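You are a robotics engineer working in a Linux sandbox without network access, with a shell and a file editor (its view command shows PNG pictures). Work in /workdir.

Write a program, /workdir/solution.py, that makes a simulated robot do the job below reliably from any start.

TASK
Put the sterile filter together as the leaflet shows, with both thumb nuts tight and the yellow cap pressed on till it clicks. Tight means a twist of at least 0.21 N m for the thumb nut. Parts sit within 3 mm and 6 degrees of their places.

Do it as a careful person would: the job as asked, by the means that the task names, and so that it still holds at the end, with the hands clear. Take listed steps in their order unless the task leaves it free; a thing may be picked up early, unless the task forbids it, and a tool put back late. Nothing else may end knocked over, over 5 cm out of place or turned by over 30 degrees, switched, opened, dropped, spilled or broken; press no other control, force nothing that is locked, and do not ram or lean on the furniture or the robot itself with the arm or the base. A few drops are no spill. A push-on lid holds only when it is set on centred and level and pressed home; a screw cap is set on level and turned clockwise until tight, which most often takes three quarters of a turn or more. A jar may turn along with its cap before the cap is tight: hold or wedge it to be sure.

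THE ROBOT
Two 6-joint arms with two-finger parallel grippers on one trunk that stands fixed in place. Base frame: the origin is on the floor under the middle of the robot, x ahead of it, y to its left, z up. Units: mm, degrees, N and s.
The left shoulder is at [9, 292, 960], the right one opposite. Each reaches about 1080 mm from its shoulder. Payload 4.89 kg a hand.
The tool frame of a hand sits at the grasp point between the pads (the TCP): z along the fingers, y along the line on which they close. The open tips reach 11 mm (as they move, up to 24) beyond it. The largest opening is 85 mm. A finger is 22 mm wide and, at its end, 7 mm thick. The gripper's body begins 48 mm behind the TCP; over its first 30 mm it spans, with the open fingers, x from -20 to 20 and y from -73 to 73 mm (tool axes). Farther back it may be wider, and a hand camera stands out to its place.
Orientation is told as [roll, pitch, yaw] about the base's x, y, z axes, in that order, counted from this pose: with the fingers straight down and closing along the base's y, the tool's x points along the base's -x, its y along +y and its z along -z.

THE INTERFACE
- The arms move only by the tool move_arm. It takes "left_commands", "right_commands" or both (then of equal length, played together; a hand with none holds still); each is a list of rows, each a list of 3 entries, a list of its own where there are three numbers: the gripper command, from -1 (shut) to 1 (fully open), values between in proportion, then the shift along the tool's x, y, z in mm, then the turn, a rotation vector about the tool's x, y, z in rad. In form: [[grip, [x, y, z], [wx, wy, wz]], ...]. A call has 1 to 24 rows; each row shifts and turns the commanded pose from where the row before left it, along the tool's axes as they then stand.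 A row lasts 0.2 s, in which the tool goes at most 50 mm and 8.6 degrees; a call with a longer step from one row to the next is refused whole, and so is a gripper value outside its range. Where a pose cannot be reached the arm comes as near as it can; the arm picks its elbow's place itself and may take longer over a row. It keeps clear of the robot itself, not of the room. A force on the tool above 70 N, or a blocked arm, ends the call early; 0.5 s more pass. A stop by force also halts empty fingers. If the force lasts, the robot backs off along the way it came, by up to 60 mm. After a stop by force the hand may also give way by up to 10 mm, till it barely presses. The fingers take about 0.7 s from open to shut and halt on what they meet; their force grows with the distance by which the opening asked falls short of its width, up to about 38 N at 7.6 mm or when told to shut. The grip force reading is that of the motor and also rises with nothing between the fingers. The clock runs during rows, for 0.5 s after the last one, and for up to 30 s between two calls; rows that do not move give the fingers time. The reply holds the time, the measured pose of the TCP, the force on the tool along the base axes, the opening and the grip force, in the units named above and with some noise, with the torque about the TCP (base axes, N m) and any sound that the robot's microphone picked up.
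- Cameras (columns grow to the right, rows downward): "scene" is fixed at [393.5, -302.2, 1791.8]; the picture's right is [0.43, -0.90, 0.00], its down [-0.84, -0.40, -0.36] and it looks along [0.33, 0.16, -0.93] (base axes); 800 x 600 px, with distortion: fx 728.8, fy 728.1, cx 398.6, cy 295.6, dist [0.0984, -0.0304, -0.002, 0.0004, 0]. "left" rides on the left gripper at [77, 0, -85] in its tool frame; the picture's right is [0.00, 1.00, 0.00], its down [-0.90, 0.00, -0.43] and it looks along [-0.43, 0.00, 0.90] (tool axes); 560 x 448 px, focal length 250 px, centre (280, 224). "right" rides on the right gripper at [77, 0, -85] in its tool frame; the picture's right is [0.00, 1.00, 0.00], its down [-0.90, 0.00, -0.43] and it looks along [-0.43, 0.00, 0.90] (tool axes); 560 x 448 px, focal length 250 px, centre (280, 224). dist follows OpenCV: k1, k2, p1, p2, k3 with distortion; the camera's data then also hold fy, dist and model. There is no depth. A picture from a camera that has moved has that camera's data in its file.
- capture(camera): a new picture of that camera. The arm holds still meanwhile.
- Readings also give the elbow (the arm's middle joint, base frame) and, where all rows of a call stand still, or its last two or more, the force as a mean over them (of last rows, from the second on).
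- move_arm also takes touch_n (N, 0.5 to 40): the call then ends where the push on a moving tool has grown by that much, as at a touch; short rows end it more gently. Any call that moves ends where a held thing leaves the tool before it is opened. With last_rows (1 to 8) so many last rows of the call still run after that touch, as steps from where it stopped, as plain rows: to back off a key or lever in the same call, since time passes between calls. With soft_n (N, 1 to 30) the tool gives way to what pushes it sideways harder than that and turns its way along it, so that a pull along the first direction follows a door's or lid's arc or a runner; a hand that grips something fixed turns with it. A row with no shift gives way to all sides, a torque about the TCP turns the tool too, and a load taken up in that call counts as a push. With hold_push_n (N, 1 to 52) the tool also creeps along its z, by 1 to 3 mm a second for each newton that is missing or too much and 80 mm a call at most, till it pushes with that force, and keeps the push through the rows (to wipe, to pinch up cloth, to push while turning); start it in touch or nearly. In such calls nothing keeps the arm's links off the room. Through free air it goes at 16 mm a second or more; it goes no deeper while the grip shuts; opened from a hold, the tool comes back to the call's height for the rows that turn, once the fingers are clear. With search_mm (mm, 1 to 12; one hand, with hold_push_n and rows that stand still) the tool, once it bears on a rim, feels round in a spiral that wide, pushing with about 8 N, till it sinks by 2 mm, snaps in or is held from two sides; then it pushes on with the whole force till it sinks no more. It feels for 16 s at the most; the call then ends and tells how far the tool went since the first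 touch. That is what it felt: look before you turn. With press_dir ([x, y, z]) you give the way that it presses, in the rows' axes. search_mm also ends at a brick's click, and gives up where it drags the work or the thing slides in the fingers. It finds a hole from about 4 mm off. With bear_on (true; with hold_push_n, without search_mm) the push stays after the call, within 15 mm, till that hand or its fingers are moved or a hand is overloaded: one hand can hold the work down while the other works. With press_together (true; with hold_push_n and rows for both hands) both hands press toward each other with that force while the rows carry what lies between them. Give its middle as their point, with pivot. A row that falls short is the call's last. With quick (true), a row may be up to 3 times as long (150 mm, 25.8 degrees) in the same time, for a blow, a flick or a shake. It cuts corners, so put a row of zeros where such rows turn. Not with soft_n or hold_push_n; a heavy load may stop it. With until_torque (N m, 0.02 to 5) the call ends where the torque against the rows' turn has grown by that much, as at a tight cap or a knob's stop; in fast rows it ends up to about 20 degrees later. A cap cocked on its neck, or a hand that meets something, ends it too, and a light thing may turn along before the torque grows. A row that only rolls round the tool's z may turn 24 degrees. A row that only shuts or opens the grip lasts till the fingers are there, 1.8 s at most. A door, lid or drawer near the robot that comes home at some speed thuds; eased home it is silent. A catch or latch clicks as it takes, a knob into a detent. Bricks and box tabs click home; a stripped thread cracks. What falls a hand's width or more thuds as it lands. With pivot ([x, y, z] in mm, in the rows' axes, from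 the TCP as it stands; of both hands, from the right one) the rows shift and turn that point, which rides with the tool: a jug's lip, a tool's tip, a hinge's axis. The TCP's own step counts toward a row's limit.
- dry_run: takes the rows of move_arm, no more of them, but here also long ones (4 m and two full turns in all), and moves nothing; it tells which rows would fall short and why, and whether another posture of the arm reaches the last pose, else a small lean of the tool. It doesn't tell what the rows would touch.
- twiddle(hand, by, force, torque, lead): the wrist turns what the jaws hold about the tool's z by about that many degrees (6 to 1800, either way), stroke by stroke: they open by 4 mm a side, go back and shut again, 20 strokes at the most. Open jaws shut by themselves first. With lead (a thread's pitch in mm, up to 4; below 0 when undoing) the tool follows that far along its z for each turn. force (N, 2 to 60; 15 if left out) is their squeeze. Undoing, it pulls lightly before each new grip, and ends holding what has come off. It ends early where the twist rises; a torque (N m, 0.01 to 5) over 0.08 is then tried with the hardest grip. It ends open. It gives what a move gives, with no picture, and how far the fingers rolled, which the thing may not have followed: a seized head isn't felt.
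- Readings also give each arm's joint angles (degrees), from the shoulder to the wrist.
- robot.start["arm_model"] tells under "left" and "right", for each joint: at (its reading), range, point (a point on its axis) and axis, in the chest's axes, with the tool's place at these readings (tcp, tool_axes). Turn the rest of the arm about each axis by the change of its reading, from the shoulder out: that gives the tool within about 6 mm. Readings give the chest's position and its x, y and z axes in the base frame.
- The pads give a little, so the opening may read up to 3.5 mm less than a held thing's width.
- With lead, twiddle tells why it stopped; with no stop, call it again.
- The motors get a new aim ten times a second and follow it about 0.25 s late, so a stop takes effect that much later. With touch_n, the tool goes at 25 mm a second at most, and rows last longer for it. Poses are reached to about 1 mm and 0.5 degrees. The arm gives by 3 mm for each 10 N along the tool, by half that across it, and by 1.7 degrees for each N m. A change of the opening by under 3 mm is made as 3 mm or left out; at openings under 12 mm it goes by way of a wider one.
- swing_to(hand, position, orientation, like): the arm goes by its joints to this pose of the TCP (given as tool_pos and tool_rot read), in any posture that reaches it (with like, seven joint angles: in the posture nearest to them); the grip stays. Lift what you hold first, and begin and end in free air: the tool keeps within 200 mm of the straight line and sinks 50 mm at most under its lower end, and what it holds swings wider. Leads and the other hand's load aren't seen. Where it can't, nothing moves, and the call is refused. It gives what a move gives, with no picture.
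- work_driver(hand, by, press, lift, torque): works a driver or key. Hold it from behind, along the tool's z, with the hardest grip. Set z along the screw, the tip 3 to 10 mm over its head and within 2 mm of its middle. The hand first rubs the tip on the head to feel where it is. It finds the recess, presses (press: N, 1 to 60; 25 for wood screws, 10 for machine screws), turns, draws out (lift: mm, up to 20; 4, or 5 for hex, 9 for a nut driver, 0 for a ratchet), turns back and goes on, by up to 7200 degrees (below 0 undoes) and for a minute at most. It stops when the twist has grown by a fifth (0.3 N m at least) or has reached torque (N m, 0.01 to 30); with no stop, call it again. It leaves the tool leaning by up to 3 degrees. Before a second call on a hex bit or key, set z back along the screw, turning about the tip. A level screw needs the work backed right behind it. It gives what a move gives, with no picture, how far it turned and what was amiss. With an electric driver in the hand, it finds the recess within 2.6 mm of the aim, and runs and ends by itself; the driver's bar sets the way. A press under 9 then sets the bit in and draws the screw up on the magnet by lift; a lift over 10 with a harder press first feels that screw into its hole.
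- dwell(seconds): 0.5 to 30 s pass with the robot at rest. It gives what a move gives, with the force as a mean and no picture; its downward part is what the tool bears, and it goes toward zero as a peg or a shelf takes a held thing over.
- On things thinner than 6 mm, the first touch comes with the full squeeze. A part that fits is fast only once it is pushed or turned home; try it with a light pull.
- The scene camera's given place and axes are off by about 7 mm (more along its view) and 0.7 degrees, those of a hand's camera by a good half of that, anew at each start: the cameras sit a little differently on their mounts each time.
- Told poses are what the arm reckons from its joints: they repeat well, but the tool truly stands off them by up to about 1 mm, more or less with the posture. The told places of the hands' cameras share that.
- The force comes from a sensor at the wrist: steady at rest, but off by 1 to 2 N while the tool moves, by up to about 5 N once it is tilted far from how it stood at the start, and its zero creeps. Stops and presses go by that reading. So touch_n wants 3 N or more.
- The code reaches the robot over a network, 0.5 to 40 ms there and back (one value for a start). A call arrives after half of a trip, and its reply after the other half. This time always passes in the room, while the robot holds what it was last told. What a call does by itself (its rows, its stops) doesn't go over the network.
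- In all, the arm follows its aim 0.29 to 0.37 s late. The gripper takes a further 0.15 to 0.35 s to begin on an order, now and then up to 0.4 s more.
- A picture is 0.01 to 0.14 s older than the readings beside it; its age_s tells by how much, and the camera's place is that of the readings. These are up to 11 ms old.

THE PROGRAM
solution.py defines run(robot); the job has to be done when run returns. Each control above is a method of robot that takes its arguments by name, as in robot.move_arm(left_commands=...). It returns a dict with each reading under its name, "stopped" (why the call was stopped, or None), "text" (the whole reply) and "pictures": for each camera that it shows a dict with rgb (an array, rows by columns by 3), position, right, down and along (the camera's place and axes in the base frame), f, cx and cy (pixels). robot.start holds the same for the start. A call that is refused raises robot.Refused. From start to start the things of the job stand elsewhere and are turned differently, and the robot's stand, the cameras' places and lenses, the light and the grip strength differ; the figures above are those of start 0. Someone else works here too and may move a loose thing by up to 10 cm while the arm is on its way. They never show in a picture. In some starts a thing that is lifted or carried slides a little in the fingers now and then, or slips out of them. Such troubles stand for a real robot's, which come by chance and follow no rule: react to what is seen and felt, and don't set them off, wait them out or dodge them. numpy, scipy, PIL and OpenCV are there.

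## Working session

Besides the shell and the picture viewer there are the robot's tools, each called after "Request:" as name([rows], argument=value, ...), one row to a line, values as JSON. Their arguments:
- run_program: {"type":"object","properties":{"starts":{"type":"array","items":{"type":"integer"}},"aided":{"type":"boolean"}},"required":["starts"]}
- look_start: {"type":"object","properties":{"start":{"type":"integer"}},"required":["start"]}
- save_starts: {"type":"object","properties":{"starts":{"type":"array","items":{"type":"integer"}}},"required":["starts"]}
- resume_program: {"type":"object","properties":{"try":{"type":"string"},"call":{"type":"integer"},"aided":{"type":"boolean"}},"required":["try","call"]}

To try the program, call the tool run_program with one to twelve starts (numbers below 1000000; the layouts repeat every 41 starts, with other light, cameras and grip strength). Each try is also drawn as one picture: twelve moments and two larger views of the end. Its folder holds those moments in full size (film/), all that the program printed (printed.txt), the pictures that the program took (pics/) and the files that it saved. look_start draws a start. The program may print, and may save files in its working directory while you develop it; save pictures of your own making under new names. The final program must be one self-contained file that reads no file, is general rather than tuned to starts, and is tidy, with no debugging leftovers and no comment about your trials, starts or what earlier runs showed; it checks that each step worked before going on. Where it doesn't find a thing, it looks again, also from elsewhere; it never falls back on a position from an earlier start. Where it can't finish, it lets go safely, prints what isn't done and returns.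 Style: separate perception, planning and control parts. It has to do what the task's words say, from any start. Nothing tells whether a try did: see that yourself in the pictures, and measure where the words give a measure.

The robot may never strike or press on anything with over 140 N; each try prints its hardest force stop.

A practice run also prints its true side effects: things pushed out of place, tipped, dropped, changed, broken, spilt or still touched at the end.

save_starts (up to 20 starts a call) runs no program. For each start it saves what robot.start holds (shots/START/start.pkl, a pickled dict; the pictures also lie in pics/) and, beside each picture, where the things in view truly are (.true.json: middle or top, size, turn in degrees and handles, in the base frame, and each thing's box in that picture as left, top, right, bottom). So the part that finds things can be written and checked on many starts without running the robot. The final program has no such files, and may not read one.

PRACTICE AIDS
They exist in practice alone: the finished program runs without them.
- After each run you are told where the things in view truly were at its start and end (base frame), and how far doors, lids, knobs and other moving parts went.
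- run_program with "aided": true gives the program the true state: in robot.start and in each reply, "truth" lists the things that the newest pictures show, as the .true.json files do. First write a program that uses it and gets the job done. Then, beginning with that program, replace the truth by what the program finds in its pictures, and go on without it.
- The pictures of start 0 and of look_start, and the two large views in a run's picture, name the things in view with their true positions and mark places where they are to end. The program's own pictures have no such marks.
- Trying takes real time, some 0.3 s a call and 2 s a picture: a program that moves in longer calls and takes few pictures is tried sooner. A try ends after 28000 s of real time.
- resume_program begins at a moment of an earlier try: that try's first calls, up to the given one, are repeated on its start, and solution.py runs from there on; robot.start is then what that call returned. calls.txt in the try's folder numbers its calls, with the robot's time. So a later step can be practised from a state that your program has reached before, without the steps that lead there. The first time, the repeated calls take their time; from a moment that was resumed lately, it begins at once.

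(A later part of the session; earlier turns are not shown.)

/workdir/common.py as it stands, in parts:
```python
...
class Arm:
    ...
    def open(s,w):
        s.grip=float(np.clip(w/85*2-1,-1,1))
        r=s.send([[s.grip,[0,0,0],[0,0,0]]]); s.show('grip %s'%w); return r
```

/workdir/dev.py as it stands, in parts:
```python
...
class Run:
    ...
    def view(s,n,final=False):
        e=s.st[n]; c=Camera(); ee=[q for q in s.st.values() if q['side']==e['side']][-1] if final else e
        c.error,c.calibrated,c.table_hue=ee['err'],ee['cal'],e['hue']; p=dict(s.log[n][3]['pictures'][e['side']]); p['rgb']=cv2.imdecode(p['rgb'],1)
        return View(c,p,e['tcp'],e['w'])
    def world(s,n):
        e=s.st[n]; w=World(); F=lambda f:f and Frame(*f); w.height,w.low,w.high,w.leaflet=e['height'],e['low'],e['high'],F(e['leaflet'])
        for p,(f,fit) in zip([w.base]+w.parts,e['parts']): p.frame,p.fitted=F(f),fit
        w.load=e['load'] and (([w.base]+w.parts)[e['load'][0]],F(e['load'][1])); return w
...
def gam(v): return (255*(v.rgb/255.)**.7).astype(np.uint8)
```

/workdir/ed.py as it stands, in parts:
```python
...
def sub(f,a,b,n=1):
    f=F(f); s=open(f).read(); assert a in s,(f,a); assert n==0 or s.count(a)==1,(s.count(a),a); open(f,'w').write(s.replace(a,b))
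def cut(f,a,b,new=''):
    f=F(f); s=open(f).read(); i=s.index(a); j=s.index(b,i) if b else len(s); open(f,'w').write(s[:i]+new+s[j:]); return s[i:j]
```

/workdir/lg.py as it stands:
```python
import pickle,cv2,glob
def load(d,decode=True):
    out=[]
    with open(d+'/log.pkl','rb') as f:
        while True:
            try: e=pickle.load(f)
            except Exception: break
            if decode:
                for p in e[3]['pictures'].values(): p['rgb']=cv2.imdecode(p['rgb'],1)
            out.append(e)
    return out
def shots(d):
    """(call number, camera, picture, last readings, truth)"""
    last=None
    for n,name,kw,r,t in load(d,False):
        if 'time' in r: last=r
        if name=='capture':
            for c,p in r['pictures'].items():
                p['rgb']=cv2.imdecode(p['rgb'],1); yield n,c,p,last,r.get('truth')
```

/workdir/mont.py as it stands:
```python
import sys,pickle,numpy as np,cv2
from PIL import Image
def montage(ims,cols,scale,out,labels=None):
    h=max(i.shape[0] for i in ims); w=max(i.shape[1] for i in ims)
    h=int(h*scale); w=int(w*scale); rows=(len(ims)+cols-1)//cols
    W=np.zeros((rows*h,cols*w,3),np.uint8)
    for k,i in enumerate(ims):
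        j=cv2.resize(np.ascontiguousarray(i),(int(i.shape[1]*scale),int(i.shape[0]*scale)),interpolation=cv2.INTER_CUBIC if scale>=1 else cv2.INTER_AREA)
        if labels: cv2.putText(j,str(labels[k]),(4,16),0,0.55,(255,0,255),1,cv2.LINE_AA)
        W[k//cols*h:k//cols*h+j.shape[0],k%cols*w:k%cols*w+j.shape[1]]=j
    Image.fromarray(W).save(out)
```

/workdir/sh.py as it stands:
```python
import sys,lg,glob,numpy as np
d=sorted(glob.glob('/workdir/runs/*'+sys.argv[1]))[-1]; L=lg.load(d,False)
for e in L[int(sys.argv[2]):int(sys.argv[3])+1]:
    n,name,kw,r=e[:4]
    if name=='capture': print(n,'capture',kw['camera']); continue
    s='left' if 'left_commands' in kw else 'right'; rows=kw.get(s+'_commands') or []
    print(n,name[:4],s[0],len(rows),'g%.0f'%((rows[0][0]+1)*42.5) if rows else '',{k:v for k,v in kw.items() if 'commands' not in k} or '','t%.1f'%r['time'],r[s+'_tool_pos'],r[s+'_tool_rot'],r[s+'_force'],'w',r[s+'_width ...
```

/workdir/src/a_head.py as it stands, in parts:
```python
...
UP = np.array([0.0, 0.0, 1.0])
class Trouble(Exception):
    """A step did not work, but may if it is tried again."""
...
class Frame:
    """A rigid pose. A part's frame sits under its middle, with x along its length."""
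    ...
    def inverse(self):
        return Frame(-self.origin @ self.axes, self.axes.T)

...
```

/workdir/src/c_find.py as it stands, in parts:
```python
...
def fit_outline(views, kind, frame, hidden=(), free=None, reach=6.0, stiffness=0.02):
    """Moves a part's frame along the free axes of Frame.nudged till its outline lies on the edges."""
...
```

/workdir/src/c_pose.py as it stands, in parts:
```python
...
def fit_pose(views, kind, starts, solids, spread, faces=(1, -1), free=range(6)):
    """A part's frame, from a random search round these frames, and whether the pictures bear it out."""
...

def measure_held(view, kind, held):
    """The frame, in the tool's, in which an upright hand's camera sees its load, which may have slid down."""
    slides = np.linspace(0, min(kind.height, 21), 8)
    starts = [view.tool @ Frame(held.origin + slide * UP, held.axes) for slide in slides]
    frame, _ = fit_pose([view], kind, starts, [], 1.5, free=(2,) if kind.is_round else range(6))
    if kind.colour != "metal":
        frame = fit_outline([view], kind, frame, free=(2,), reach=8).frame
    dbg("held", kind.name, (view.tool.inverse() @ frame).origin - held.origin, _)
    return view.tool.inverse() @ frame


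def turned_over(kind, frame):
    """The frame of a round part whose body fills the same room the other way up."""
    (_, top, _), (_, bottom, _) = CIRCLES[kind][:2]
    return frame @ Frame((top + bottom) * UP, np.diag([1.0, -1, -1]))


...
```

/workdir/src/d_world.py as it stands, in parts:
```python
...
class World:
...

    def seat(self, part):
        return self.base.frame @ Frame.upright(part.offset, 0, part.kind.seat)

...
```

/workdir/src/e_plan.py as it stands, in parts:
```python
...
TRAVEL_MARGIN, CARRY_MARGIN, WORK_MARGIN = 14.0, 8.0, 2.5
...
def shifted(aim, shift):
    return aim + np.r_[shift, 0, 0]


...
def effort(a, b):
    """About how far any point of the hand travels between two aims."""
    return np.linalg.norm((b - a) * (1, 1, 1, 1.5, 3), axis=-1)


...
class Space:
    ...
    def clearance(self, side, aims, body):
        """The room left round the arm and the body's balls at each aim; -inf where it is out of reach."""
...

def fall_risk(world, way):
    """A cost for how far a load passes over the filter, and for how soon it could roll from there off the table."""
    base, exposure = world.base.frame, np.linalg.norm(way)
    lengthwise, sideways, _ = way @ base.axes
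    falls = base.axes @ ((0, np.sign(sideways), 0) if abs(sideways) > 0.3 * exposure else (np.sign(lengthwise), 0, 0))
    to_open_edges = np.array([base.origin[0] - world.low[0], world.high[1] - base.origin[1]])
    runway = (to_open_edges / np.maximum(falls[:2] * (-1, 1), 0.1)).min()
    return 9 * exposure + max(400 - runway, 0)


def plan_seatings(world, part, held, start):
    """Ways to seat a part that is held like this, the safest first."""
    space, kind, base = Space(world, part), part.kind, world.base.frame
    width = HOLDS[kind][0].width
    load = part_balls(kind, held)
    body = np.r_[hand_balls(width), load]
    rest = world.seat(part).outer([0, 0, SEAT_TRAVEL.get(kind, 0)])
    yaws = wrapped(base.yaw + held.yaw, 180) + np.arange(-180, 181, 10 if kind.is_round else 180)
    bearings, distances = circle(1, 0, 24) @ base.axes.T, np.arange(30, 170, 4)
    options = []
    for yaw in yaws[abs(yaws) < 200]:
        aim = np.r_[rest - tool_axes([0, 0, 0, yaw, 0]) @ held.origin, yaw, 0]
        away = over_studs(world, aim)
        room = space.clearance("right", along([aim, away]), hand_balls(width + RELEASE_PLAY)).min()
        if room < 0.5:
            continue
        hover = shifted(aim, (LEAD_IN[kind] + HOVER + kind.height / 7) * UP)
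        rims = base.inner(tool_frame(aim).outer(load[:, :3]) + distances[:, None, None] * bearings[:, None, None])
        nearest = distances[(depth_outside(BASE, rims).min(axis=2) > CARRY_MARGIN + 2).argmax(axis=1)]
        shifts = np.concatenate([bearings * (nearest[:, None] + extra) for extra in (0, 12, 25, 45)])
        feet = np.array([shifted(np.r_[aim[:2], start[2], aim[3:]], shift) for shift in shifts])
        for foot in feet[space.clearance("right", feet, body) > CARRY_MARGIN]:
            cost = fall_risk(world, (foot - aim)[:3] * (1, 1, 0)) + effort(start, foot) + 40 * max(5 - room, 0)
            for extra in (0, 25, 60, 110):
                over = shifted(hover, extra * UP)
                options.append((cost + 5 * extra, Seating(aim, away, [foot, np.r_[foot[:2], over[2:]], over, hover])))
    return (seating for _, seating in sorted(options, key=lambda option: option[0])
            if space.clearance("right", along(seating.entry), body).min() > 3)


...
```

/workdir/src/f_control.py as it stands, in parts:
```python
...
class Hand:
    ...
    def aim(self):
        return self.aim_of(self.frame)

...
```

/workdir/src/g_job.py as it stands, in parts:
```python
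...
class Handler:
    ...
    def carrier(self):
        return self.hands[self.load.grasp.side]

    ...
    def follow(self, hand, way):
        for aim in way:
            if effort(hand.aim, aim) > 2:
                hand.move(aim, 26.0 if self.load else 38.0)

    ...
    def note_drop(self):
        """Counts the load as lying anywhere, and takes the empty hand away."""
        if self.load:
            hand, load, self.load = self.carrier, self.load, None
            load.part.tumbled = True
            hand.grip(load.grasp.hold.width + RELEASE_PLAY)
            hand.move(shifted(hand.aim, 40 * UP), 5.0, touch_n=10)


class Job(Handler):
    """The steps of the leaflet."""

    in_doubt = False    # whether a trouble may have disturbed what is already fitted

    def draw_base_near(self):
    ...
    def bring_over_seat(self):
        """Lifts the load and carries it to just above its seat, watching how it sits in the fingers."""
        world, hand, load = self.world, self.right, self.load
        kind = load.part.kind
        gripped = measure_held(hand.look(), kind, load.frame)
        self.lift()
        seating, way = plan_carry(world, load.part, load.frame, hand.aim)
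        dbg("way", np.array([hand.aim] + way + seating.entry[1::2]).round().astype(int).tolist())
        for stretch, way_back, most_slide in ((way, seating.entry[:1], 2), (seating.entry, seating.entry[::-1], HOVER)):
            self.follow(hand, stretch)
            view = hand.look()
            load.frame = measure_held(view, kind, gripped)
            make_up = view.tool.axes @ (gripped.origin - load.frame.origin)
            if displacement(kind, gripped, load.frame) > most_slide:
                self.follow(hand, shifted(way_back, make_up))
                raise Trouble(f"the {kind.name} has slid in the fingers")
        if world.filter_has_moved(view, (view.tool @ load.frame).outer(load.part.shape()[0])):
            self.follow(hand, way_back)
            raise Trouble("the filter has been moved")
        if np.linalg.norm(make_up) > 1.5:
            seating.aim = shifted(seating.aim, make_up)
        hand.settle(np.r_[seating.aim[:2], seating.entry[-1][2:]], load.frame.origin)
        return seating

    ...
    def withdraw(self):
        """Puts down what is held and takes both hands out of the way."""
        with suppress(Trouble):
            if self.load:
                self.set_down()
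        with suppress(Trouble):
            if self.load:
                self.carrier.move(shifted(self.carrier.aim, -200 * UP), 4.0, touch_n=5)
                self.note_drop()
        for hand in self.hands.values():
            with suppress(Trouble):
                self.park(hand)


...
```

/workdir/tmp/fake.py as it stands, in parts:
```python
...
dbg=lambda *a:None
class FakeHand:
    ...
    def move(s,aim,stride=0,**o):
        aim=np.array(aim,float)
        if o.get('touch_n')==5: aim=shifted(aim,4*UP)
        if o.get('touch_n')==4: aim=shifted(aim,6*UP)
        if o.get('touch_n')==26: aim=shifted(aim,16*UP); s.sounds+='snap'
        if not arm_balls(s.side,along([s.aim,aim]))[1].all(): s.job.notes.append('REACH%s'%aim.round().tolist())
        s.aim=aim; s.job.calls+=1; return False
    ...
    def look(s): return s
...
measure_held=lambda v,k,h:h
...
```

```bash
cd /workdir && ls runs 2>/dev/null | tail -15; ls; cat dev.py; cat summ.py; cat tmp/fake.py; cat dl.sh; cat tr.py; cat ed.py
```

```text
022_start94
022_start98
022_start99
023_start102
023_start103
023_start104
023_start105
023_start107
023_start108
023_start110
023_start84
023_start93
023_start94
023_start96
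023_start97
__pycache__
bak
build.sh
cal0.py
cal1.py
common.py
dev.py
dims.py
dl.sh
drops.py
e1.py
e2.py
e3.py
e4.py
e5.py
e6.py
ed.py
final.sh
inhand.py
lg.py
mont.py
ortho.py
pics
pp.sh
recorder.py
runs
sab1.py
sab2.py
sh.py
shots
solution.py
src
start0
summ.py
tl.py
tmp
tr.py
import glob,sys,pickle
sys.path.insert(0,'/workdir')
for f in sorted(glob.glob('/workdir/src/*.py')): exec(compile(open(f).read(),f,'exec'))
import lg
from mont import montage
np.set_printoptions(precision=2,suppress=True,linewidth=200)
def old_views(d,cal=True):
    cam=Camera(); L=pickle.load(open(f'/workdir/runs/{d}/log.pkl','rb'))
    if cal: cam.error=np.load('/workdir/tmp/cal1.npy')[3:]; cam.calibrated=True
    for l in L:
        if 'right_tool_pos' not in l[2]:
            p=l[1]; R=np.array([p['right'],p['down'],p['along']]).T@CAMERA_AXES.T; l[2]['right_tool_pos']=p['position']-R@CAMERA_PLACE; l[2]['right_width']=85
    return [(l[0],View(cam,l[1],l[2]['right_tool_pos'],l[2]['right_width']),l[3] if len(l)>3 else None) for l in L]
def log_views(d):
    cams={'left':Camera(),'right':Camera()}; out=[]; T={}
    for n,c,p,last,t in lg.shots(d):
        v=View(cams[c],p,last[c+'_tool_pos'],last[c+'_width']); v.n=n; v.side=c; v.truth=t; out.append(v)
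        for q in t or []: T[(q['name'],tuple(q.get('centre',[0])))]=q
    return out,list(T.values())
SURVEYS=sorted(glob.glob('/workdir/runs/009*')+glob.glob('/workdir/runs/010*'))
NAMES={BASE:'filter base',DISC:'porous support disc',RING:'membrane ring',BARREL:'filter barrel',SEAL:'stepped seal',PLATE:'head plate',NUT:'thumb nut',CAP:'inlet cap'}
def grey(a,lo=0,hi=1): return np.repeat((np.clip((a-lo)/(hi-lo),0,1)*255).astype(np.uint8)[...,None],3,2)
def edge(v,m):
    im=(255*(v.rgb/255.)**0.6).astype(np.uint8); e=cv2.morphologyEx(m,cv2.MORPH_GRADIENT,np.ones((2,2)))>0; im[e]=(255,0,255); return im
def draw(v,kind,frame,size=120,z=4,hidden=()):
    pts,_=outline(kind,frame.inner(v.eye().origin)); uv=v.project(frame.outer(pts)); c=((uv.min(0)+uv.max(0))/2).round()
    M=np.array([[z,0,size*z/2-c[0]*z],[0,z,size*z/2-c[1]*z]],float); im=cv2.warpAffine((255*(v.rgb/255.)**0.7).astype(np.uint8),M,(int(size*z),int(size*z)),flags=cv2.INTER_CUBIC)
    ok=sample(v.clear(hidden),uv)>.99
    for p,o in zip(uv,ok): cv2.circle(im,tuple((M@[*p,1]).round().astype(int)),1,(255,0,255) if o else (0,255,255),-1)
    return im
def fit_dims(kind,groups,iters=10):
    """groups: list of [frame, [(view,hidden)...]]; frames and RIMS are fitted together"""
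    free=(0,1) if kind.is_round else (0,1,5); moves=np.eye(6)[list(free)]; nf=len(free)
    D=np.array(RIMS[kind],float); D0=D.copy(); nd=D.size
    lay=[[(v,cv2.GaussianBlur(v.contrast(kind.colour),(0,0),0.7),v.clear(h)) for v,h in g[1]] for g in groups]
    for it in range(iters):
        win=3 if it<3 else 1.5; A=[];b=[];w=[]
        for gi,g in enumerate(groups):
            for l in lay[gi]:
                v=l[0]; RIMS[kind]=D; sl,off,wt,seen=edge_offsets(*l,kind,g[0],moves,win); e=g[0].inner(v.eye().origin)
                p,n=outline(kind,e); px=v.project(g[0].outer(p)); al=v.project(g[0].outer(p+0.1*np.cross(UP,n)))-px; al/=np.linalg.norm(al,axis=1,keepdims=True); out=al[:,::-1]*(-1,1)
                J=np.zeros((len(p),nd+nf*len(groups))); J[:,nd+gi*nf:nd+gi*nf+nf]=sl
                for j in range(nd):
                    E=D.copy(); E.flat[j]+=0.1; RIMS[kind]=E; J[:,j]=((v.project(g[0].outer(outline(kind,e)[0]))-px)*out).sum(1)/0.1
                A.append(J); b.append(off); w.append(wt/(1+(2*off/win)**2))
        A,b,w=map(np.concatenate,(A,b,w)); N=A.T@(A*w[:,None]); N+=np.eye(len(N))*0.3; x=np.linalg.solve(N,A.T@(w*b))*1.3
        D+=x[:nd].reshape(D.shape)
        for gi,g in enumerate(groups): g[0]=g[0].nudged(x[nd+gi*nf:nd+gi*nf+nf]@moves)
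    RIMS[kind]=D; print(kind.name,sum(len(g[1]) for g in groups),D.round(2).tolist(),'+-',np.sqrt(np.diag(np.linalg.inv(N)))[:nd]*0.3,'rms %.2f'%np.sqrt((w*b*b).sum()/w.sum()),groups[0][0].origin)
def world_n(n):
    lo,lp,ly,ps=pickle.load(open('/workdir/tmp/worlds.pkl','rb'))[n]; w=World(); w.low=lo; w.high=lo+(480,800); w.leaflet=Frame.upright(*lp,ly)
    for p,(o,y) in zip([w.base]+w.parts,ps): p.frame=Frame.upright(*o,y)
    return w
def why(sp,side,aim,body):
    arm,ok=arm_balls(side,aim[None]); B=np.r_[arm[0],np.c_[tool_frame(aim).outer(body[:,:3]),body[:,3]]]
    G=np.array([(f@np.c_[B[:,:3],np.ones(len(B))].T).max(0)-B[:,3] for f in sp.faces]); o=np.argsort(G.min(1))[:3]
    return ok[0],[(int(i),int(G[i].argmin()),round(float(G[i].min()),1),B[G[i].argmin()].round().tolist()) for i in o]
dbg=print
class Run:
    def __init__(s,d):
        s.d=d if '/' in d else sorted(glob.glob(f'/workdir/runs/*{d}'))[-1]; s.log=lg.load(s.d,False); s.st={}
        with open(s.d+'/state.pkl','rb') as f:
            while True:
                try: e=pickle.load(f); s.st[e['n']]=e
                except Exception: break
        s.ns=sorted(s.st)
    def view(s,n,final=False):
        e=s.st[n]; c=Camera(); ee=[q for q in s.st.values() if q['side']==e['side']][-1] if final else e
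        c.error,c.calibrated,c.table_hue=ee['err'],ee['cal'],e['hue']; p=dict(s.log[n][3]['pictures'][e['side']]); p['rgb']=cv2.imdecode(p['rgb'],1)
        return View(c,p,e['tcp'],e['w'])
    def world(s,n):
        e=s.st[n]; w=World(); F=lambda f:f and Frame(*f); w.height,w.low,w.high,w.leaflet=e['height'],e['low'],e['high'],F(e['leaflet'])
        for p,(f,fit) in zip([w.base]+w.parts,e['parts']): p.frame,p.fitted=F(f),fit
        w.load=e['load'] and (([w.base]+w.parts)[e['load'][0]],F(e['load'][1])); return w
    def truth(s,n,kind): return [q for q in s.log[n][3].get('truth') or [] if q['name']==NAMES[kind]]
def gam(v): return (255*(v.rgb/255.)**.7).astype(np.uint8)
import sys,glob,re,numpy as np
nums=lambda s:[float(x) for x in re.findall(r'-?\d+\.?\d*(?:e[-+]\d+)?',s)]
for d in sorted(glob.glob('/workdir/runs/%s*'%sys.argv[1])):
    L=[l.split(' ',1)[1].strip() for l in open(d+'/dbg.txt') if l.startswith('#') and ' ' in l]
    g=lambda k:[l for l in L if l.startswith(k)]
    N=np.array([nums(l)[:4] for l in g('noted') if 'True False' in l] or [[0]*4])
    print(d.split('/')[-1],'seat',[nums(l)[2] for l in g('seat')],'felt',[nums(l)[2] for l in g('felt')],'| tw',[('T' if 'asked' in l else '')+'%d'%nums(l)[0] for l in g('twiddle')],'| press',[(nums(l)[2],nums(l)[7],l.split(']')[-1]) for l in g('press')])
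    print('    noted xy %.1f z %.1f..%.1f cock %.1f'%(np.hypot(N[:,0],N[:,1]).max(),N[:,2].min(),N[N[:,2]<4.6,2].max(),N[:,3].max()),'edge min %.2f'%min([nums(l)[-2] for l in g('pose') if 'True' in l] or [0]),'moved %.1f s%.2f'%(max([nums(l)[0] for l in g('moved')] or [0]),min([nums(l)[1] for l in g('moved')] or [0])),'filter s%.2f d%.2f'%(min([nums(l)[3] for l in g('filter')] or [0]),max([max(nums(l)[5:]) for l in g('filter')] or [0])),'held s%.2f'%min([nums(l)[-1] for l in g('held')] or [0]),'takes',len(g('take')),'grips',len(g('gripped')))
exec(open('/workdir/dev.py').read())
import time,builtins,traceback
from multiprocessing import Pool
dbg=lambda *a:None
class FakeHand:
    def __init__(s,job,side):
        s.job,s.side=job,side; s.aim=PARKED[side].copy(); s.opening=85.; s.sounds=''; s.camera=Camera(); s.camera.calibrated=True; s.reply={'stopped':None}; s.worst=99
    frame=property(lambda s:tool_frame(s.aim))
    def reading(s,n): return np.zeros(3)
    def move(s,aim,stride=0,**o):
        aim=np.array(aim,float)
        if o.get('touch_n')==5: aim=shifted(aim,4*UP)
        if o.get('touch_n')==4: aim=shifted(aim,6*UP)
        if o.get('touch_n')==26: aim=shifted(aim,16*UP); s.sounds+='snap'
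        if not arm_balls(s.side,along([s.aim,aim]))[1].all(): s.job.notes.append('REACH%s'%aim.round().tolist())
        s.aim=aim; s.job.calls+=1; return False
    def settle(s,aim,*a,**k): s.move(aim)
    def grip(s,o): s.opening=float(o+9 if s.job.closing else o)
    def look(s): return s
    tool=frame
    def twiddle(s,*a): return True
class Fake(Job):
    def __init__(s,w,mover=None):
        s.hands={k:FakeHand(s,k) for k in MIRROR}; s.right,s.left=s.hands['right'],s.hands['left']; s.world=w; s.load=None; s.notes=[]; s.calls=0; s.closing=False
        def sight(part,views,near=None,within=0): return mover(part,near) if mover else near
        w.sight=sight; w.track=lambda *v:None; w.follow_filter=lambda v:len(v)==2; w.filter_has_moved=lambda *a:False
    def close_in(s,g):
        s.closing=True; r=Job.close_in(s,g); s.closing=False
        if g.hold is HOLDS[BASE][0]: s.notes.append('base')
        return r
    def fetch(s,p,keep_off=0.): s.notes.append('F:'+p.kind.name.split()[-1]); Job.fetch(s,p,keep_off)
    def inspect(s,p): s.locate_filter(p); return 0
measure_held=lambda v,k,h:h
def play(w,mover=None):
    j=Fake(w,mover); globals()['print']=lambda *a:j.notes.append(' '.join(map(str,a)))
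    try:
        for p in w.parts: j.persist(partial(j.fit,p))
        j.withdraw()
    except Hopeless as e: j.notes.append('HOPELESS '+str(e))
    except Exception: j.notes.append(traceback.format_exc())
    globals()['print']=builtins.print
    return j
def job(a):
    n,seed,moves=a; t=time.time(); w=world_n(n); w.high=w.high+(0,10); rng=np.random.default_rng(seed*100+n); done=[]
    for p in w.placed(): p.frame=p.frame.nudged([*rng.normal(0,1,2),0,0,0,rng.normal(0,.5)])
    w.leaflet=w.leaflet.nudged([*rng.normal(0,3,2),0,0,0,rng.normal(0,1)])
    victim=w.parts[rng.integers(8)] if moves else None
    def mover(p,f0):
        if p is not victim or done: return f0
        sp=Space(w,p)
        for _ in range(50):
            f=Frame(f0.origin+about_z(rng.random()*360)@[rng.uniform(50,100),0,0],f0.axes); rim=part_balls(p.kind,f)
            if (rim[:,:2]>w.low).all() and (rim[:,:2]<w.high).all() and sp.gap(rim).min()>15: done.append('%s>%d,%d'%(p.kind.name.split()[-1],*f.origin[:2])); return f
        return f0
    j=play(w,mover); return '%d/%d %s %.0fs %s'%(n,seed,done,time.time()-t,list(dict.fromkeys(j.notes)) if len(j.notes)>7 else j.notes)
if __name__=='__main__':
    W=sorted(pickle.load(open('/workdir/tmp/worlds.pkl','rb')))
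    if len(sys.argv)>4: W=list(map(int,sys.argv[4:]))
    for r in Pool(2).imap(job,[(n,s,int(sys.argv[3])) for s in range(int(sys.argv[1]),int(sys.argv[2])) for n in W]): print(r,flush=True)
#!/bin/sh
awk -v a=$2 -v b=$3 '{n=substr($1,2)+0} n>=a && n<=b' /workdir/runs/$1/dbg.txt | cut -c1-${4:-170}
import sys; sys.path.insert(0,'/workdir'); import lg
L=lg.load('/workdir/runs/'+sys.argv[1],False); last={}
for e in L[int(sys.argv[2]):int(sys.argv[3])+1]:
    for q in e[3].get('truth') or []:
        if any(k in q['name'] for k in sys.argv[4:]) and 'centre' in q:
            v=(q['centre'],q['yaw'],q['tilt'])
            if v not in last.setdefault(q['name'],[]): print(e[0],q['name'],*v); last[q['name']].append(v)

import glob
def F(f): return glob.glob('/workdir/src/'+f+'*.py')[0]
def sub(f,a,b,n=1):
    f=F(f); s=open(f).read(); assert a in s,(f,a); assert n==0 or s.count(a)==1,(s.count(a),a); open(f,'w').write(s.replace(a,b))
def cut(f,a,b,new=''):
    f=F(f); s=open(f).read(); i=s.index(a); j=s.index(b,i) if b else len(s); open(f,'w').write(s[:i]+new+s[j:]); return s[i:j]
```

```bash
cd /workdir && grep -n "held\|Trying\|way\|seat \|felt\|centred" runs/023_start84/dbg.txt | cut -c1-220 | head -80; cat runs/023_start84/printed.txt | grep -v "^#" | head
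```

```text
8:#46 held support disc [-0.   -0.    0.18] True
9:#47 way [[756, -226, 782, 0, 0], [787, -233, 782, 70, 0], [787, -233, 819, 70, 0], [870, -211, 819, 70, 0]]
11:#49 held support disc [-0.05 -0.03  0.14] True
13:#52 held support disc [0.03 0.02 0.06] True
15:#53 seat support disc [ 0.55  0.03  0.9  -0.1   0.3 ] [-0.2 -0.6 -0.3]
22:#66 held membrane ring [-0.03 -0.01  0.34] True
23:#67 way [[753, -106, 779, 0, 0], [779, -186, 779, -70, 0], [779, -186, 827, -70, 0], [870, -211, 827, -70, 0]]
25:#69 held membrane ring [ 0.01  0.01 -0.01] True
27:#72 held membrane ring [-0.01  0.03  0.12] True
29:#78 seat membrane ring [ 0.58  0.01  0.   -0.32 -0.1 ] [-0.4 -0.7  1.3]
36:#90 held barrel [-0.03 -0.    0.53] True
37:#91 way [[803, 84, 796, 0, 0], [728, -109, 796, 50, 0], [780, -210, 796, 50, 0], [780, -210, 859, 50, 0], [870, -210, 859, 50, 0]]
39:#94 held barrel [ 0.   -0.   -1.65] False
41:#98 held barrel [ -0.09  -0.02 -14.92] False
42:#103 Trying again: the barrel has slid in the fingers
47:#116 Trying again: the membrane ring is not seen on its seat
63:#178 held membrane ring [ 0.   -0.    0.63] True
64:#179 way [[746, -207, 778, 0, 0], [784, -193, 778, -68, 0], [784, -193, 826, -68, 0], [876, -214, 826, -68, 0]]
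66:#181 held membrane ring [ 0.   -0.01 -0.02] True
68:#184 held membrane ring [-0.02  0.04  0.15] True
70:#185 seat membrane ring [ 0.08 -0.04  0.1   0.07  0.  ] [-0.4 -0.6  0.7]
75:#212 Trying again: the barrel is gone
96:#316 held barrel [-0.   0.  -0.3] True
97:#317 way [[806, 11, 797, 0, 0], [739, -59, 797, 0, 0], [786, -216, 797, -48, 0], [786, -216, 859, -48, 0], [876, -213, 859, -48, 0]]
99:#320 held barrel [-0.01  0.    1.24] True
101:#323 held barrel [-0.01  0.02  1.97] True
103:#329 seat barrel [ 0.48  0.1  -1.47  0.07 -0.1 ] [0.1 0.  1.5]
110:#341 held seal [-0.02  0.02  0.12] True
111:#342 way [[877, -422, 781, 0, 0], [765, -326, 801, -8, 0], [791, -240, 781, -8, 0], [791, -240, 888, -8, 0], [877, -214, 888, -8, 0]]
113:#345 held seal [-0.01 -0.   -0.03] True
115:#348 held seal [0.   0.   0.38] True
117:#354 seat seal [-0.15  0.43 -1.4  -0.33 -0.1 ] [-0.9 -0.1  2.9]
123:#368 Trying again: stopped in row 9 (right hand): the held thing left the tool; the commanded pose is now the measured one
131:#387 held head plate [ 0.22 -0.01  0.9 ] True
132:#388 way [[765, -454, 778, 28, 0], [708, -365, 798, 28, 0], [774, -190, 778, 92, 0], [774, -190, 918, 92, 0], [877, -214, 918, 92, 0]]
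134:#391 held head plate [0.06 0.01 7.14] True
135:#392 Trying again: the head plate has slid in the fingers
143:#410 held head plate [ 0.2  -0.02  0.92] True
144:#411 way [[765, -447, 777, 28, 0], [708, -361, 797, 28, 0], [773, -190, 777, 92, 0], [773, -190, 918, 92, 0], [877, -214, 918, 92, 0]]
146:#414 held head plate [0.1  0.03 0.31] True
148:#417 held head plate [-0.12  0.    0.5 ] True
150:#423 seat head plate [-0.11  0.42  3.3   0.17  0.2 ] [ 0.3  0.2 -2.3]
151:#424 felt [-0.21  2.72 -2.3  -1.63  0.9 ] None
152:#425 centred [-0.41  2.02 -2.1  -1.53  0.  ] stopped in row 6 (right hand): the force on the tool changed by as much as was asked; the commanded pose now lies on the row's line, as far along as the tool got [-0.5 -1.
159:#443 held thumb nut [-0.    0.   -0.36] True
160:#444 way [[706, -352, 784, 0, 0], [855, -465, 784, -9, 0], [920, -342, 784, -9, 0], [920, -342, 925, -9, 0], [879, -274, 925, -9, 0]]
162:#447 held thumb nut [-0.01  0.01 -0.04] True
164:#450 held thumb nut [ 0.02  0.   -0.08] True
166:#456 seat thumb nut [-0.36 -0.14 -0.4  -0.39 -0.2 ] [-0.3 -0.1  0.3]
179:#489 held thumb nut [-0.01  0.01  0.01] True
180:#490 way [[876, -340, 784, 45, 0], [757, -341, 804, -43, 0], [753, -85, 784, -43, 0], [873, -83, 784, -43, 0], [873, -83, 925, -43, 0], [875, -154, 925, -43, 0]]
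182:#494 held thumb nut [-0.    0.    0.04] True
184:#497 held thumb nut [ 0.01 -0.   -0.01] True
186:#499 seat thumb nut [-0.4   0.16  0.1  -0.06 -0.2 ] [-0.3 -0.4  0.4]
203:#537 held cap [0.   0.01 0.15] True
204:#538 way [[775, -335, 784, 0, 0], [781, -216, 784, -8, 0], [781, -216, 930, -8, 0], [876, -214, 930, -8, 0]]
206:#540 held cap [0.03 0.02 0.01] True
208:#543 held cap [-0.    0.03  0.26] True
210:#549 seat cap [-0.06  0.03 -0.7  -0.21  0.  ] [ 0.  -1.2  0.8]
```

```bash
cd /workdir && grep -h "held" runs/02[23]*/dbg.txt | awk '{print $3,$4,$NF}' | sed 's/\[[^ ]*//' | sort | uniq -c; python drops.py 02 2>&1 | tail -60; cat tmp/t35.py
```

```text
      2  -0.18 one
      1  -0.37 one
      1  -0.54 one
      1  -0.62 one
      1  -0.63 one
      1  -0.78 one
      1  0.02 one
      1  0.05 one
      1  0.08 one
      4  0.21 one
      1  0.28 one
      1  0.33 one
      1  0.57 one
      1  0.76 one
      1  1.91 one
      6 again: stopped one
      1 barrel  0.01
      1 barrel  0.04
      1 barrel  0.07
      1 barrel  0.08
      1 barrel  0.11
      2 barrel  0.14
      1 barrel  0.16
      2 barrel  0.18
      2 barrel  0.19
      4 barrel  0.22
      1 barrel  0.26
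      1 barrel  0.29
      1 barrel  0.32
      1 barrel  0.48
      1 barrel  0.66
      1 barrel  0.68
      1 barrel  0.75
      2 barrel  0.78
      2 barrel  0.79
      1 barrel  0.80
      2 barrel  0.82
      2 barrel  0.83
      1 barrel  0.84
      1 barrel  0.86
      2 barrel  0.89
      2 barrel  0.90
      2 barrel  0.92
      2 barrel  0.95
      2 barrel  0.96
      3 barrel  0.97
      1 barrel  0.99
      2 barrel  False
     37 barrel  True
      1 cap  0.48
      1 cap  0.60
      1 cap  0.62
      1 cap  0.63
      1 cap  0.65
      1 cap  0.68
      1 cap  0.70
      1 cap  0.73
     28 cap  1.00
     33 cap  True
      1 head plate 0.59
      1 head plate 0.67
      2 head plate 0.68
      1 head plate 0.77
      1 head plate 0.78
      1 head plate 0.84
      1 head plate 0.86
      4 head plate 0.88
      2 head plate 0.95
      1 head plate 0.96
      1 head plate 0.97
      2 head plate 0.99
     20 head plate 1.00
     37 head plate True
      1 membrane ring 0.72
      1 membrane ring 0.81
      1 membrane ring 0.83
      1 membrane ring 0.85
      1 membrane ring 0.88
      1 membrane ring 0.89
      4 membrane ring 0.91
      2 membrane ring 0.92
      3 membrane ring 0.94
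      5 membrane ring 0.97
     16 membrane ring 1.00
     39 membrane ring True
      2 seal  0.53
      1 seal  0.56
      1 seal  0.57
      2 seal  0.59
      2 seal  0.62
      1 seal  0.65
      1 seal  0.68
      2 seal  0.69
      1 seal  0.71
      3 seal  0.74
      2 seal  0.77
      1 seal  0.80
      1 seal  0.82
      1 seal  0.88
      1 seal  0.89
      2 seal  0.94
      5 seal  0.97
      7 seal  1.00
     37 seal  True
      1 support disc 0.79
      1 support disc 0.89
      1 support disc 0.92
      2 support disc 0.94
      5 support disc 0.97
     26 support disc 1.00
     39 support disc True
      1 thumb nut 0.59
      1 thumb nut 0.63
      1 thumb nut 0.64
      1 thumb nut 0.67
      1 thumb nut 0.68
      1 thumb nut 0.71
      1 thumb nut 0.74
      1 thumb nut 0.75
      1 thumb nut 0.76
      1 thumb nut 0.78
      1 thumb nut 0.80
      1 thumb nut 0.81
      1 thumb nut 0.85
      3 thumb nut 0.86
      2 thumb nut 0.87
      1 thumb nut 0.89
      3 thumb nut 0.90
      2 thumb nut 0.93
      9 thumb nut 0.96
      4 thumb nut 0.97
     36 thumb nut 1.00
      1 thumb nut False
     68 thumb nut True
/021_start12 237 ring [ 842 -225  776] [ 841 -225  793] -> ([843.0, -224.0, 762.0], 0, 2) front 700.0
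/022_start84 402 nut [ 877 -340  784] [ 877 -340  804] -> ([905.0, -307.0, 748.0], 180, 43) front 660.0
023_start103 213 plate [ 765 -177  780] [ 764 -177  921] -> ([534.0, -149.0, 14.0], 0, 232) front 660.0
023_start108 156 seal [ 789 -466  783] [ 800 -375  784] -> ([791.0, -449.0, 747.0], 0, 75) front 664.0
023_start108 295 nut [742 -22 786] [841 -58 786] -> ([792.0, -25.0, 748.0], 0, 59) front 664.0
023_start108 344 nut [856 -62 785] [856 -63 921] -> ([922.0, -102.0, 748.0], 0, 77) front 664.0
/023_start84 368 plate [ 760 -472  779] [ 767 -447  778] -> ([765.0, -454.0, 754.0], 0, 7) front 660.0
exec(open('/workdir/dev.py').read())
import time
from multiprocessing import Pool
dbg=lambda *a:None
def held2(view,kind,held):
    return measure_held(view,kind,held),True
def one(d):
    R=Run(d); out=[]; last=None
    for n in R.ns:
        w=R.world(n)
        if not w.load: last=None; continue
        p,f=w.load; k=p.kind; v=R.view(n); T=R.truth(n,k)
        if not T: continue
        q=min(T,key=lambda q:np.linalg.norm(np.array(q['centre'])-v.tool.origin)); c=v.tool.inner(q['centre'])
        t=time.time(); g,ok=held2(v,k,f); t=time.time()-t; top=k.height*UP
        fit=fit_outline([v],k,v.tool@f,free=(1,2) if k.is_round else (0,1,2,4),reach=8); o=v.tool.inverse()@fit.frame
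        cur=(c,g.outer(top),o.outer(top),g.axes[:,2])
        if last is None: last=cur; out.append((k.name,'first',d[-8:],n,g.outer(top)-f.outer(top),np.zeros(3),np.zeros(3),np.degrees(np.arccos(-g.axes[2,2])),q['tilt'],ok,fit.support,t)); continue
        out.append((k.name,'later',d[-8:],n,cur[1]-last[1],cur[0]-last[0],cur[2]-last[2],np.degrees(np.arccos(min(1,cur[3]@last[3]))),q['tilt'],ok,fit.support,t))
    return out
O=sum(Pool(2).map(one,sorted(glob.glob('/workdir/runs/02[02]*'))),[]); pickle.dump(O,open('tmp/held.pkl','wb'))
for k in ORDER[:6]+ORDER[7:]:
    F=[o for o in O if o[0]==k.name and o[1]=='first']; L=[o for o in O if o[0]==k.name and o[1]=='later']; S=[o for o in L if np.linalg.norm(o[5])<2.2]
    print(k.name,len(F),'first mean',np.mean([o[4] for o in F],0),'sd',np.std([o[4] for o in F],0),'tilt max %.1f'%max(o[7] for o in F),'ok',np.mean([o[9] for o in F]).round(2),'| still',len(S),'max',np.abs([o[4] for o in S]).max(0),'old',np.abs([o[6] for o in S]).max(0),'tilt %.1f'%max(o[7] for o in S),'ok',np.mean([o[9] for o in S]).round(2),'oldsup %.2f'%min(o[10] for o in S),'t %.1f'%F[0][-1])
    for o in L:
        if np.linalg.norm(o[5])>=2.2: print('   ',*o[2:7],'%.0f'%o[7],*o[8:10],'%.2f'%o[10])
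```

```bash
cd /workdir && python tr.py 023_start84 88 104 barrel ring; sed -n 1,200p runs/023_start84/calls.txt | sed -n 88,106p | cut -c1-200; grep -B1 "held thumb nut.*False" runs/023*/dbg.txt; cat > tmp/t40.py <<'E'
exec(open('/workdir/dev.py').read())
R=Run('023_start84')
ims=[gam(R.view(n)) for n in (90,94,98)]
cv2.imwrite('tmp/a.png',cv2.cvtColor(np.hstack(ims),cv2.COLOR_RGB2BGR))
E
python tmp/t40.py
```

```text
88 membrane ring [871.0, -210.0, 795.0] -116.0 0
88 filter barrel [803.0, 85.0, 767.0] 101.0 0
89 filter barrel [803.0, 84.0, 768.0] 101.0 0
91 filter barrel [802.0, 84.0, 784.0] 101.0 0
92 filter barrel [735.0, -97.0, 767.0] 162.0 0
93 filter barrel [787.0, -199.0, 767.0] 162.0 0
95 filter barrel [788.0, -200.0, 767.0] 162.0 0
96 filter barrel [789.0, -200.0, 826.0] 162.0 1
97 membrane ring [874.0, -213.0, 797.0] -110.0 8
97 filter barrel [866.0, -211.0, 832.0] 147.0 63
99 membrane ring [872.0, -214.0, 798.0] -110.0 10
99 filter barrel [866.0, -213.0, 829.0] 145.0 76
100 membrane ring [873.0, -214.0, 798.0] -110.0 9
100 filter barrel [867.0, -213.0, 829.0] 144.0 76
101 membrane ring [844.0, -205.0, 781.0] -114.0 55
101 filter barrel [777.0, -216.0, 818.0] 146.0 68
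102 filter barrel [777.0, -213.0, 827.0] 146.0 67
103 filter barrel [779.0, -212.0, 773.0] 145.0 71
104 filter barrel [727.0, -129.0, 769.0] 142.0 84
88 159.9 s move_arm
89 161.4 s move_arm
90 161.4 s capture
91 163.2 s move_arm
92 166.4 s move_arm
93 168.7 s move_arm
94 168.7 s capture
95 170.5 s move_arm
96 172.3 s move_arm
97 175.1 s move_arm
98 175.1 s capture
99 176.9 s move_arm
100 178.3 s move_arm
101 180.3 s move_arm
102 181.8 s move_arm
103 183.6 s move_arm
104 185.7 s move_arm
105 188.5 s move_arm
106 189.8 s move_arm
runs/023_start108/dbg.txt-#259 pose thumb nut 1 [ 872.67 -332.19  749.96] [-0. -0.  1.] 0.60 0.49 False
runs/023_start108/dbg.txt:#259 held thumb nut [ 0.01 -0.01 -1.51] False
```

View /workdir/tmp/a.png

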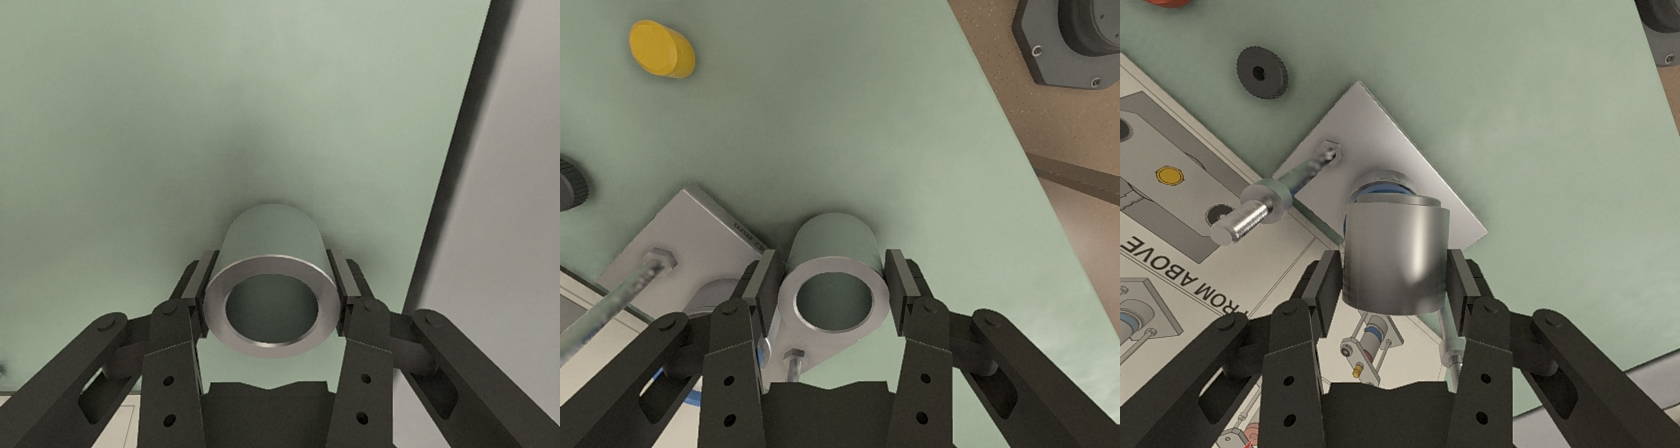

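```bash
cd /workdir && cp -r src bak/src_0930 && cat > tmp/e50.py <<'E'
import sys; sys.path.insert(0,'/workdir')
from ed import *
cut('c_pose','def measure_held','def turned_over','''def measure_held(view, kind, held):
    """The frame, in the tool's, of an upright hand's load that may have slid down; and whether it is borne out."""
    slides = np.linspace(0, min(kind.height, 21), 8)
    starts = [view.tool @ Frame(held.origin + slide * UP, held.axes) for slide in slides]
    frame, borne_out = fit_pose([view], kind, starts, [], 1.5, free=(2,) if kind.is_round else range(6))
    if kind.colour != "metal":
        frame = fit_outline([view], kind, frame, free=(2,), reach=8).frame
    dbg("held", kind.name, (view.tool.inverse() @ frame).origin - held.origin, borne_out)
    return view.tool.inverse() @ frame, borne_out


''')
sub('g_job','''        gripped = measure_held(hand.look(), kind, load.frame)
''','''        gripped, well_seen = measure_held(hand.look(), kind, load.frame)
''')
sub('g_job','''            load.frame = measure_held(view, kind, gripped)
            make_up''','''            load.frame, borne_out = measure_held(view, kind, gripped)
            if well_seen and not borne_out:
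                self.follow(hand, shifted(way_back, kind.height / 2 * UP))
                self.give_up_load()
                raise Trouble(f"the {kind.name} is not seen as it was gripped")
            make_up''')
sub('g_job','''            hand.move(shifted(hand.aim, 40 * UP), 5.0, touch_n=10)

''','''            hand.move(shifted(hand.aim, 40 * UP), 5.0, touch_n=10)

    def give_up_load(self):
        """Lowers the load on the spot till it touches, and lets go."""
        self.carrier.move(np.r_[self.carrier.aim[:2], self.world.height, self.carrier.aim[3:]], 3.0, touch_n=5)
        self.note_drop()

''')
sub('g_job','''                self.carrier.move(shifted(self.carrier.aim, -200 * UP), 4.0, touch_n=5)
                self.note_drop()
''','''                self.give_up_load()
''')
cut('e_plan','def fall_risk','def plan_seatings','''def fall_risk(world, foot, hover):
    """A cost for the harm that a load could come to if it fell while it is raised at one aim and taken to another."""
    base, (*way, rise) = world.base.frame, (foot - hover)[:3] * (1, 1, -1)
    exposure = np.linalg.norm(way)
    lengthwise, sideways = way @ base.axes[:2, :2]
    falls = base.axes @ ((0, np.sign(sideways), 0) if abs(sideways) > 0.3 * exposure else (np.sign(lengthwise), 0, 0))
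    runway = (world.to_open_edges(base.origin) / np.maximum(falls[:2] * (-1, 1), 0.1)).min()
    return 9 * exposure + max(400 - runway, 0) + 0.11 * rise ** 2 * np.exp(-world.to_open_edges(foot).min() / 100)


''')
sub('e_plan','''        for foot in feet[space.clearance("right", feet, body) > CARRY_MARGIN]:
            cost = fall_risk(world, (foot - aim)[:3] * (1, 1, 0)) + effort(start, foot) + 40 * max(5 - room, 0)
''','''        feet = feet[world.to_open_edges(feet).min(axis=1) > 20]
        for foot in feet[space.clearance("right", feet, body) > CARRY_MARGIN]:
            cost = fall_risk(world, foot, hover) + effort(start, foot) + 40 * max(5 - room, 0)
''')
sub('d_world','''    def seat(self, part):''','''    def to_open_edges(self, points):
        """How far points lie from the two edges of the table that no wall guards."""
        return np.stack([points[..., 0] - self.low[0], self.high[1] - points[..., 1]], axis=-1)

    def seat(self, part):''')
E
python tmp/e50.py && sed -i 's/measure_held=lambda v,k,h:h/measure_held=lambda v,k,h:(h,True)/' tmp/fake.py
grep -n "way\|seat \|felt\|centred\|Trying" runs/023_start96/dbg.txt | head -12 | cut -c1-250; python sh.py 023_start96 50 60 | cut -c1-250
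```

```text
11:#55 way [[786, 53, 782, -15, 0], [726, -27, 802, -15, 0], [787, -188, 782, -75, 0], [787, -188, 819, -75, 0], [870, -210, 819, -75, 0]]
17:#67 seat support disc [-0.44  0.51  2.   -0.07  0.  ] [ 0.  -0.3  0.5]
18:#68 felt [-1.34  0.21  2.3   0.73  0.2 ] stopped in row 4 (right hand): it sank and bears again, or is held from two sides; the commanded pose is now the measured one
19:#69 centred [ 0.26 -0.19  2.9   0.23  0.  ] None [ 0.4  0.1 -0.7]
20:#70 felt [-1.34  0.21  2.4   1.53  0.2 ] stopped in row 4 (right hand): it sank and bears again, or is held from two sides; the commanded pose is now the measured one
21:#71 centred [-0.04  0.61  3.    0.23  0.  ] None [ 0.  -0.3  0.1]
22:#74 Trying again: the support disc does not go onto its seat
28:#93 way [[784, 54, 783, -15, 0], [725, -27, 803, -15, 0], [787, -187, 783, -75, 0], [787, -187, 819, -75, 0], [870, -210, 819, -75, 0]]
34:#102 seat support disc [ 0.37  0.08  1.1  -0.   -0.1 ] [ 0.1 -0.6 -0.2]
42:#121 way [[733, -97, 778, 0, 0], [781, -121, 778, 40, 0], [781, -121, 827, 40, 0], [870, -210, 827, 40, 0]]
48:#132 seat membrane ring [ 0.71  0.39 -0.1  -0.1  -0.1 ] [-0.4 -0.5  1.1]
56:#146 way [[821, -38, 796, 0, 0], [781, -121, 796, 40, 0], [781, -121, 859, 40, 0], [870, -210, 859, 40, 0]]
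50 move r 5 g64  t104.9 [786.0, 53.2, 822.8] [-0.1, -0.2, -15.2] [-0.3, -0.3, -0.5] w 64.5 0.1  
51 capture right
52 move r 12 g64 {'touch_n': 7} t108.0 [785.8, 53.3, 763.5] [0.2, 0.2, -14.7] [-0.8, 0.2, -0.3] w 64.5 0.0  
53 move r 1 g37  t110.1 [785.7, 53.1, 764.2] [0.2, 0.2, -14.7] [-0.4, 0.1, -0.3] w 46.0 35.4  
54 capture right
55 move r 4 g37  t111.7 [785.6, 53.3, 782.3] [-0.2, -0.1, -15.2] [-0.1, 0.1, -0.5] w 46.0 35.4  
56 move r 7 g37  t114.0 [726.2, -26.6, 802.3] [-0.2, -0.1, -15.2] [0.3, 0.0, -0.3] w 46.0 35.1  
57 move r 11 g37  t116.8 [787.5, -187.8, 781.9] [0.1, 0.2, -74.5] [-0.6, -0.3, -0.7] w 46.0 35.3  
58 capture right
59 move r 5 g37  t118.7 [786.9, -187.1, 818.0] [-0.3, 0.1, -74.8] [0.2, -0.6, -0.6] w 46.0 35.1  
60 move r 7 g37  t120.7 [870.0, -210.7, 818.4] [0.2, 0.2, -74.8] [-1.2, -0.5, -0.9] w 46.0 34.8  
```

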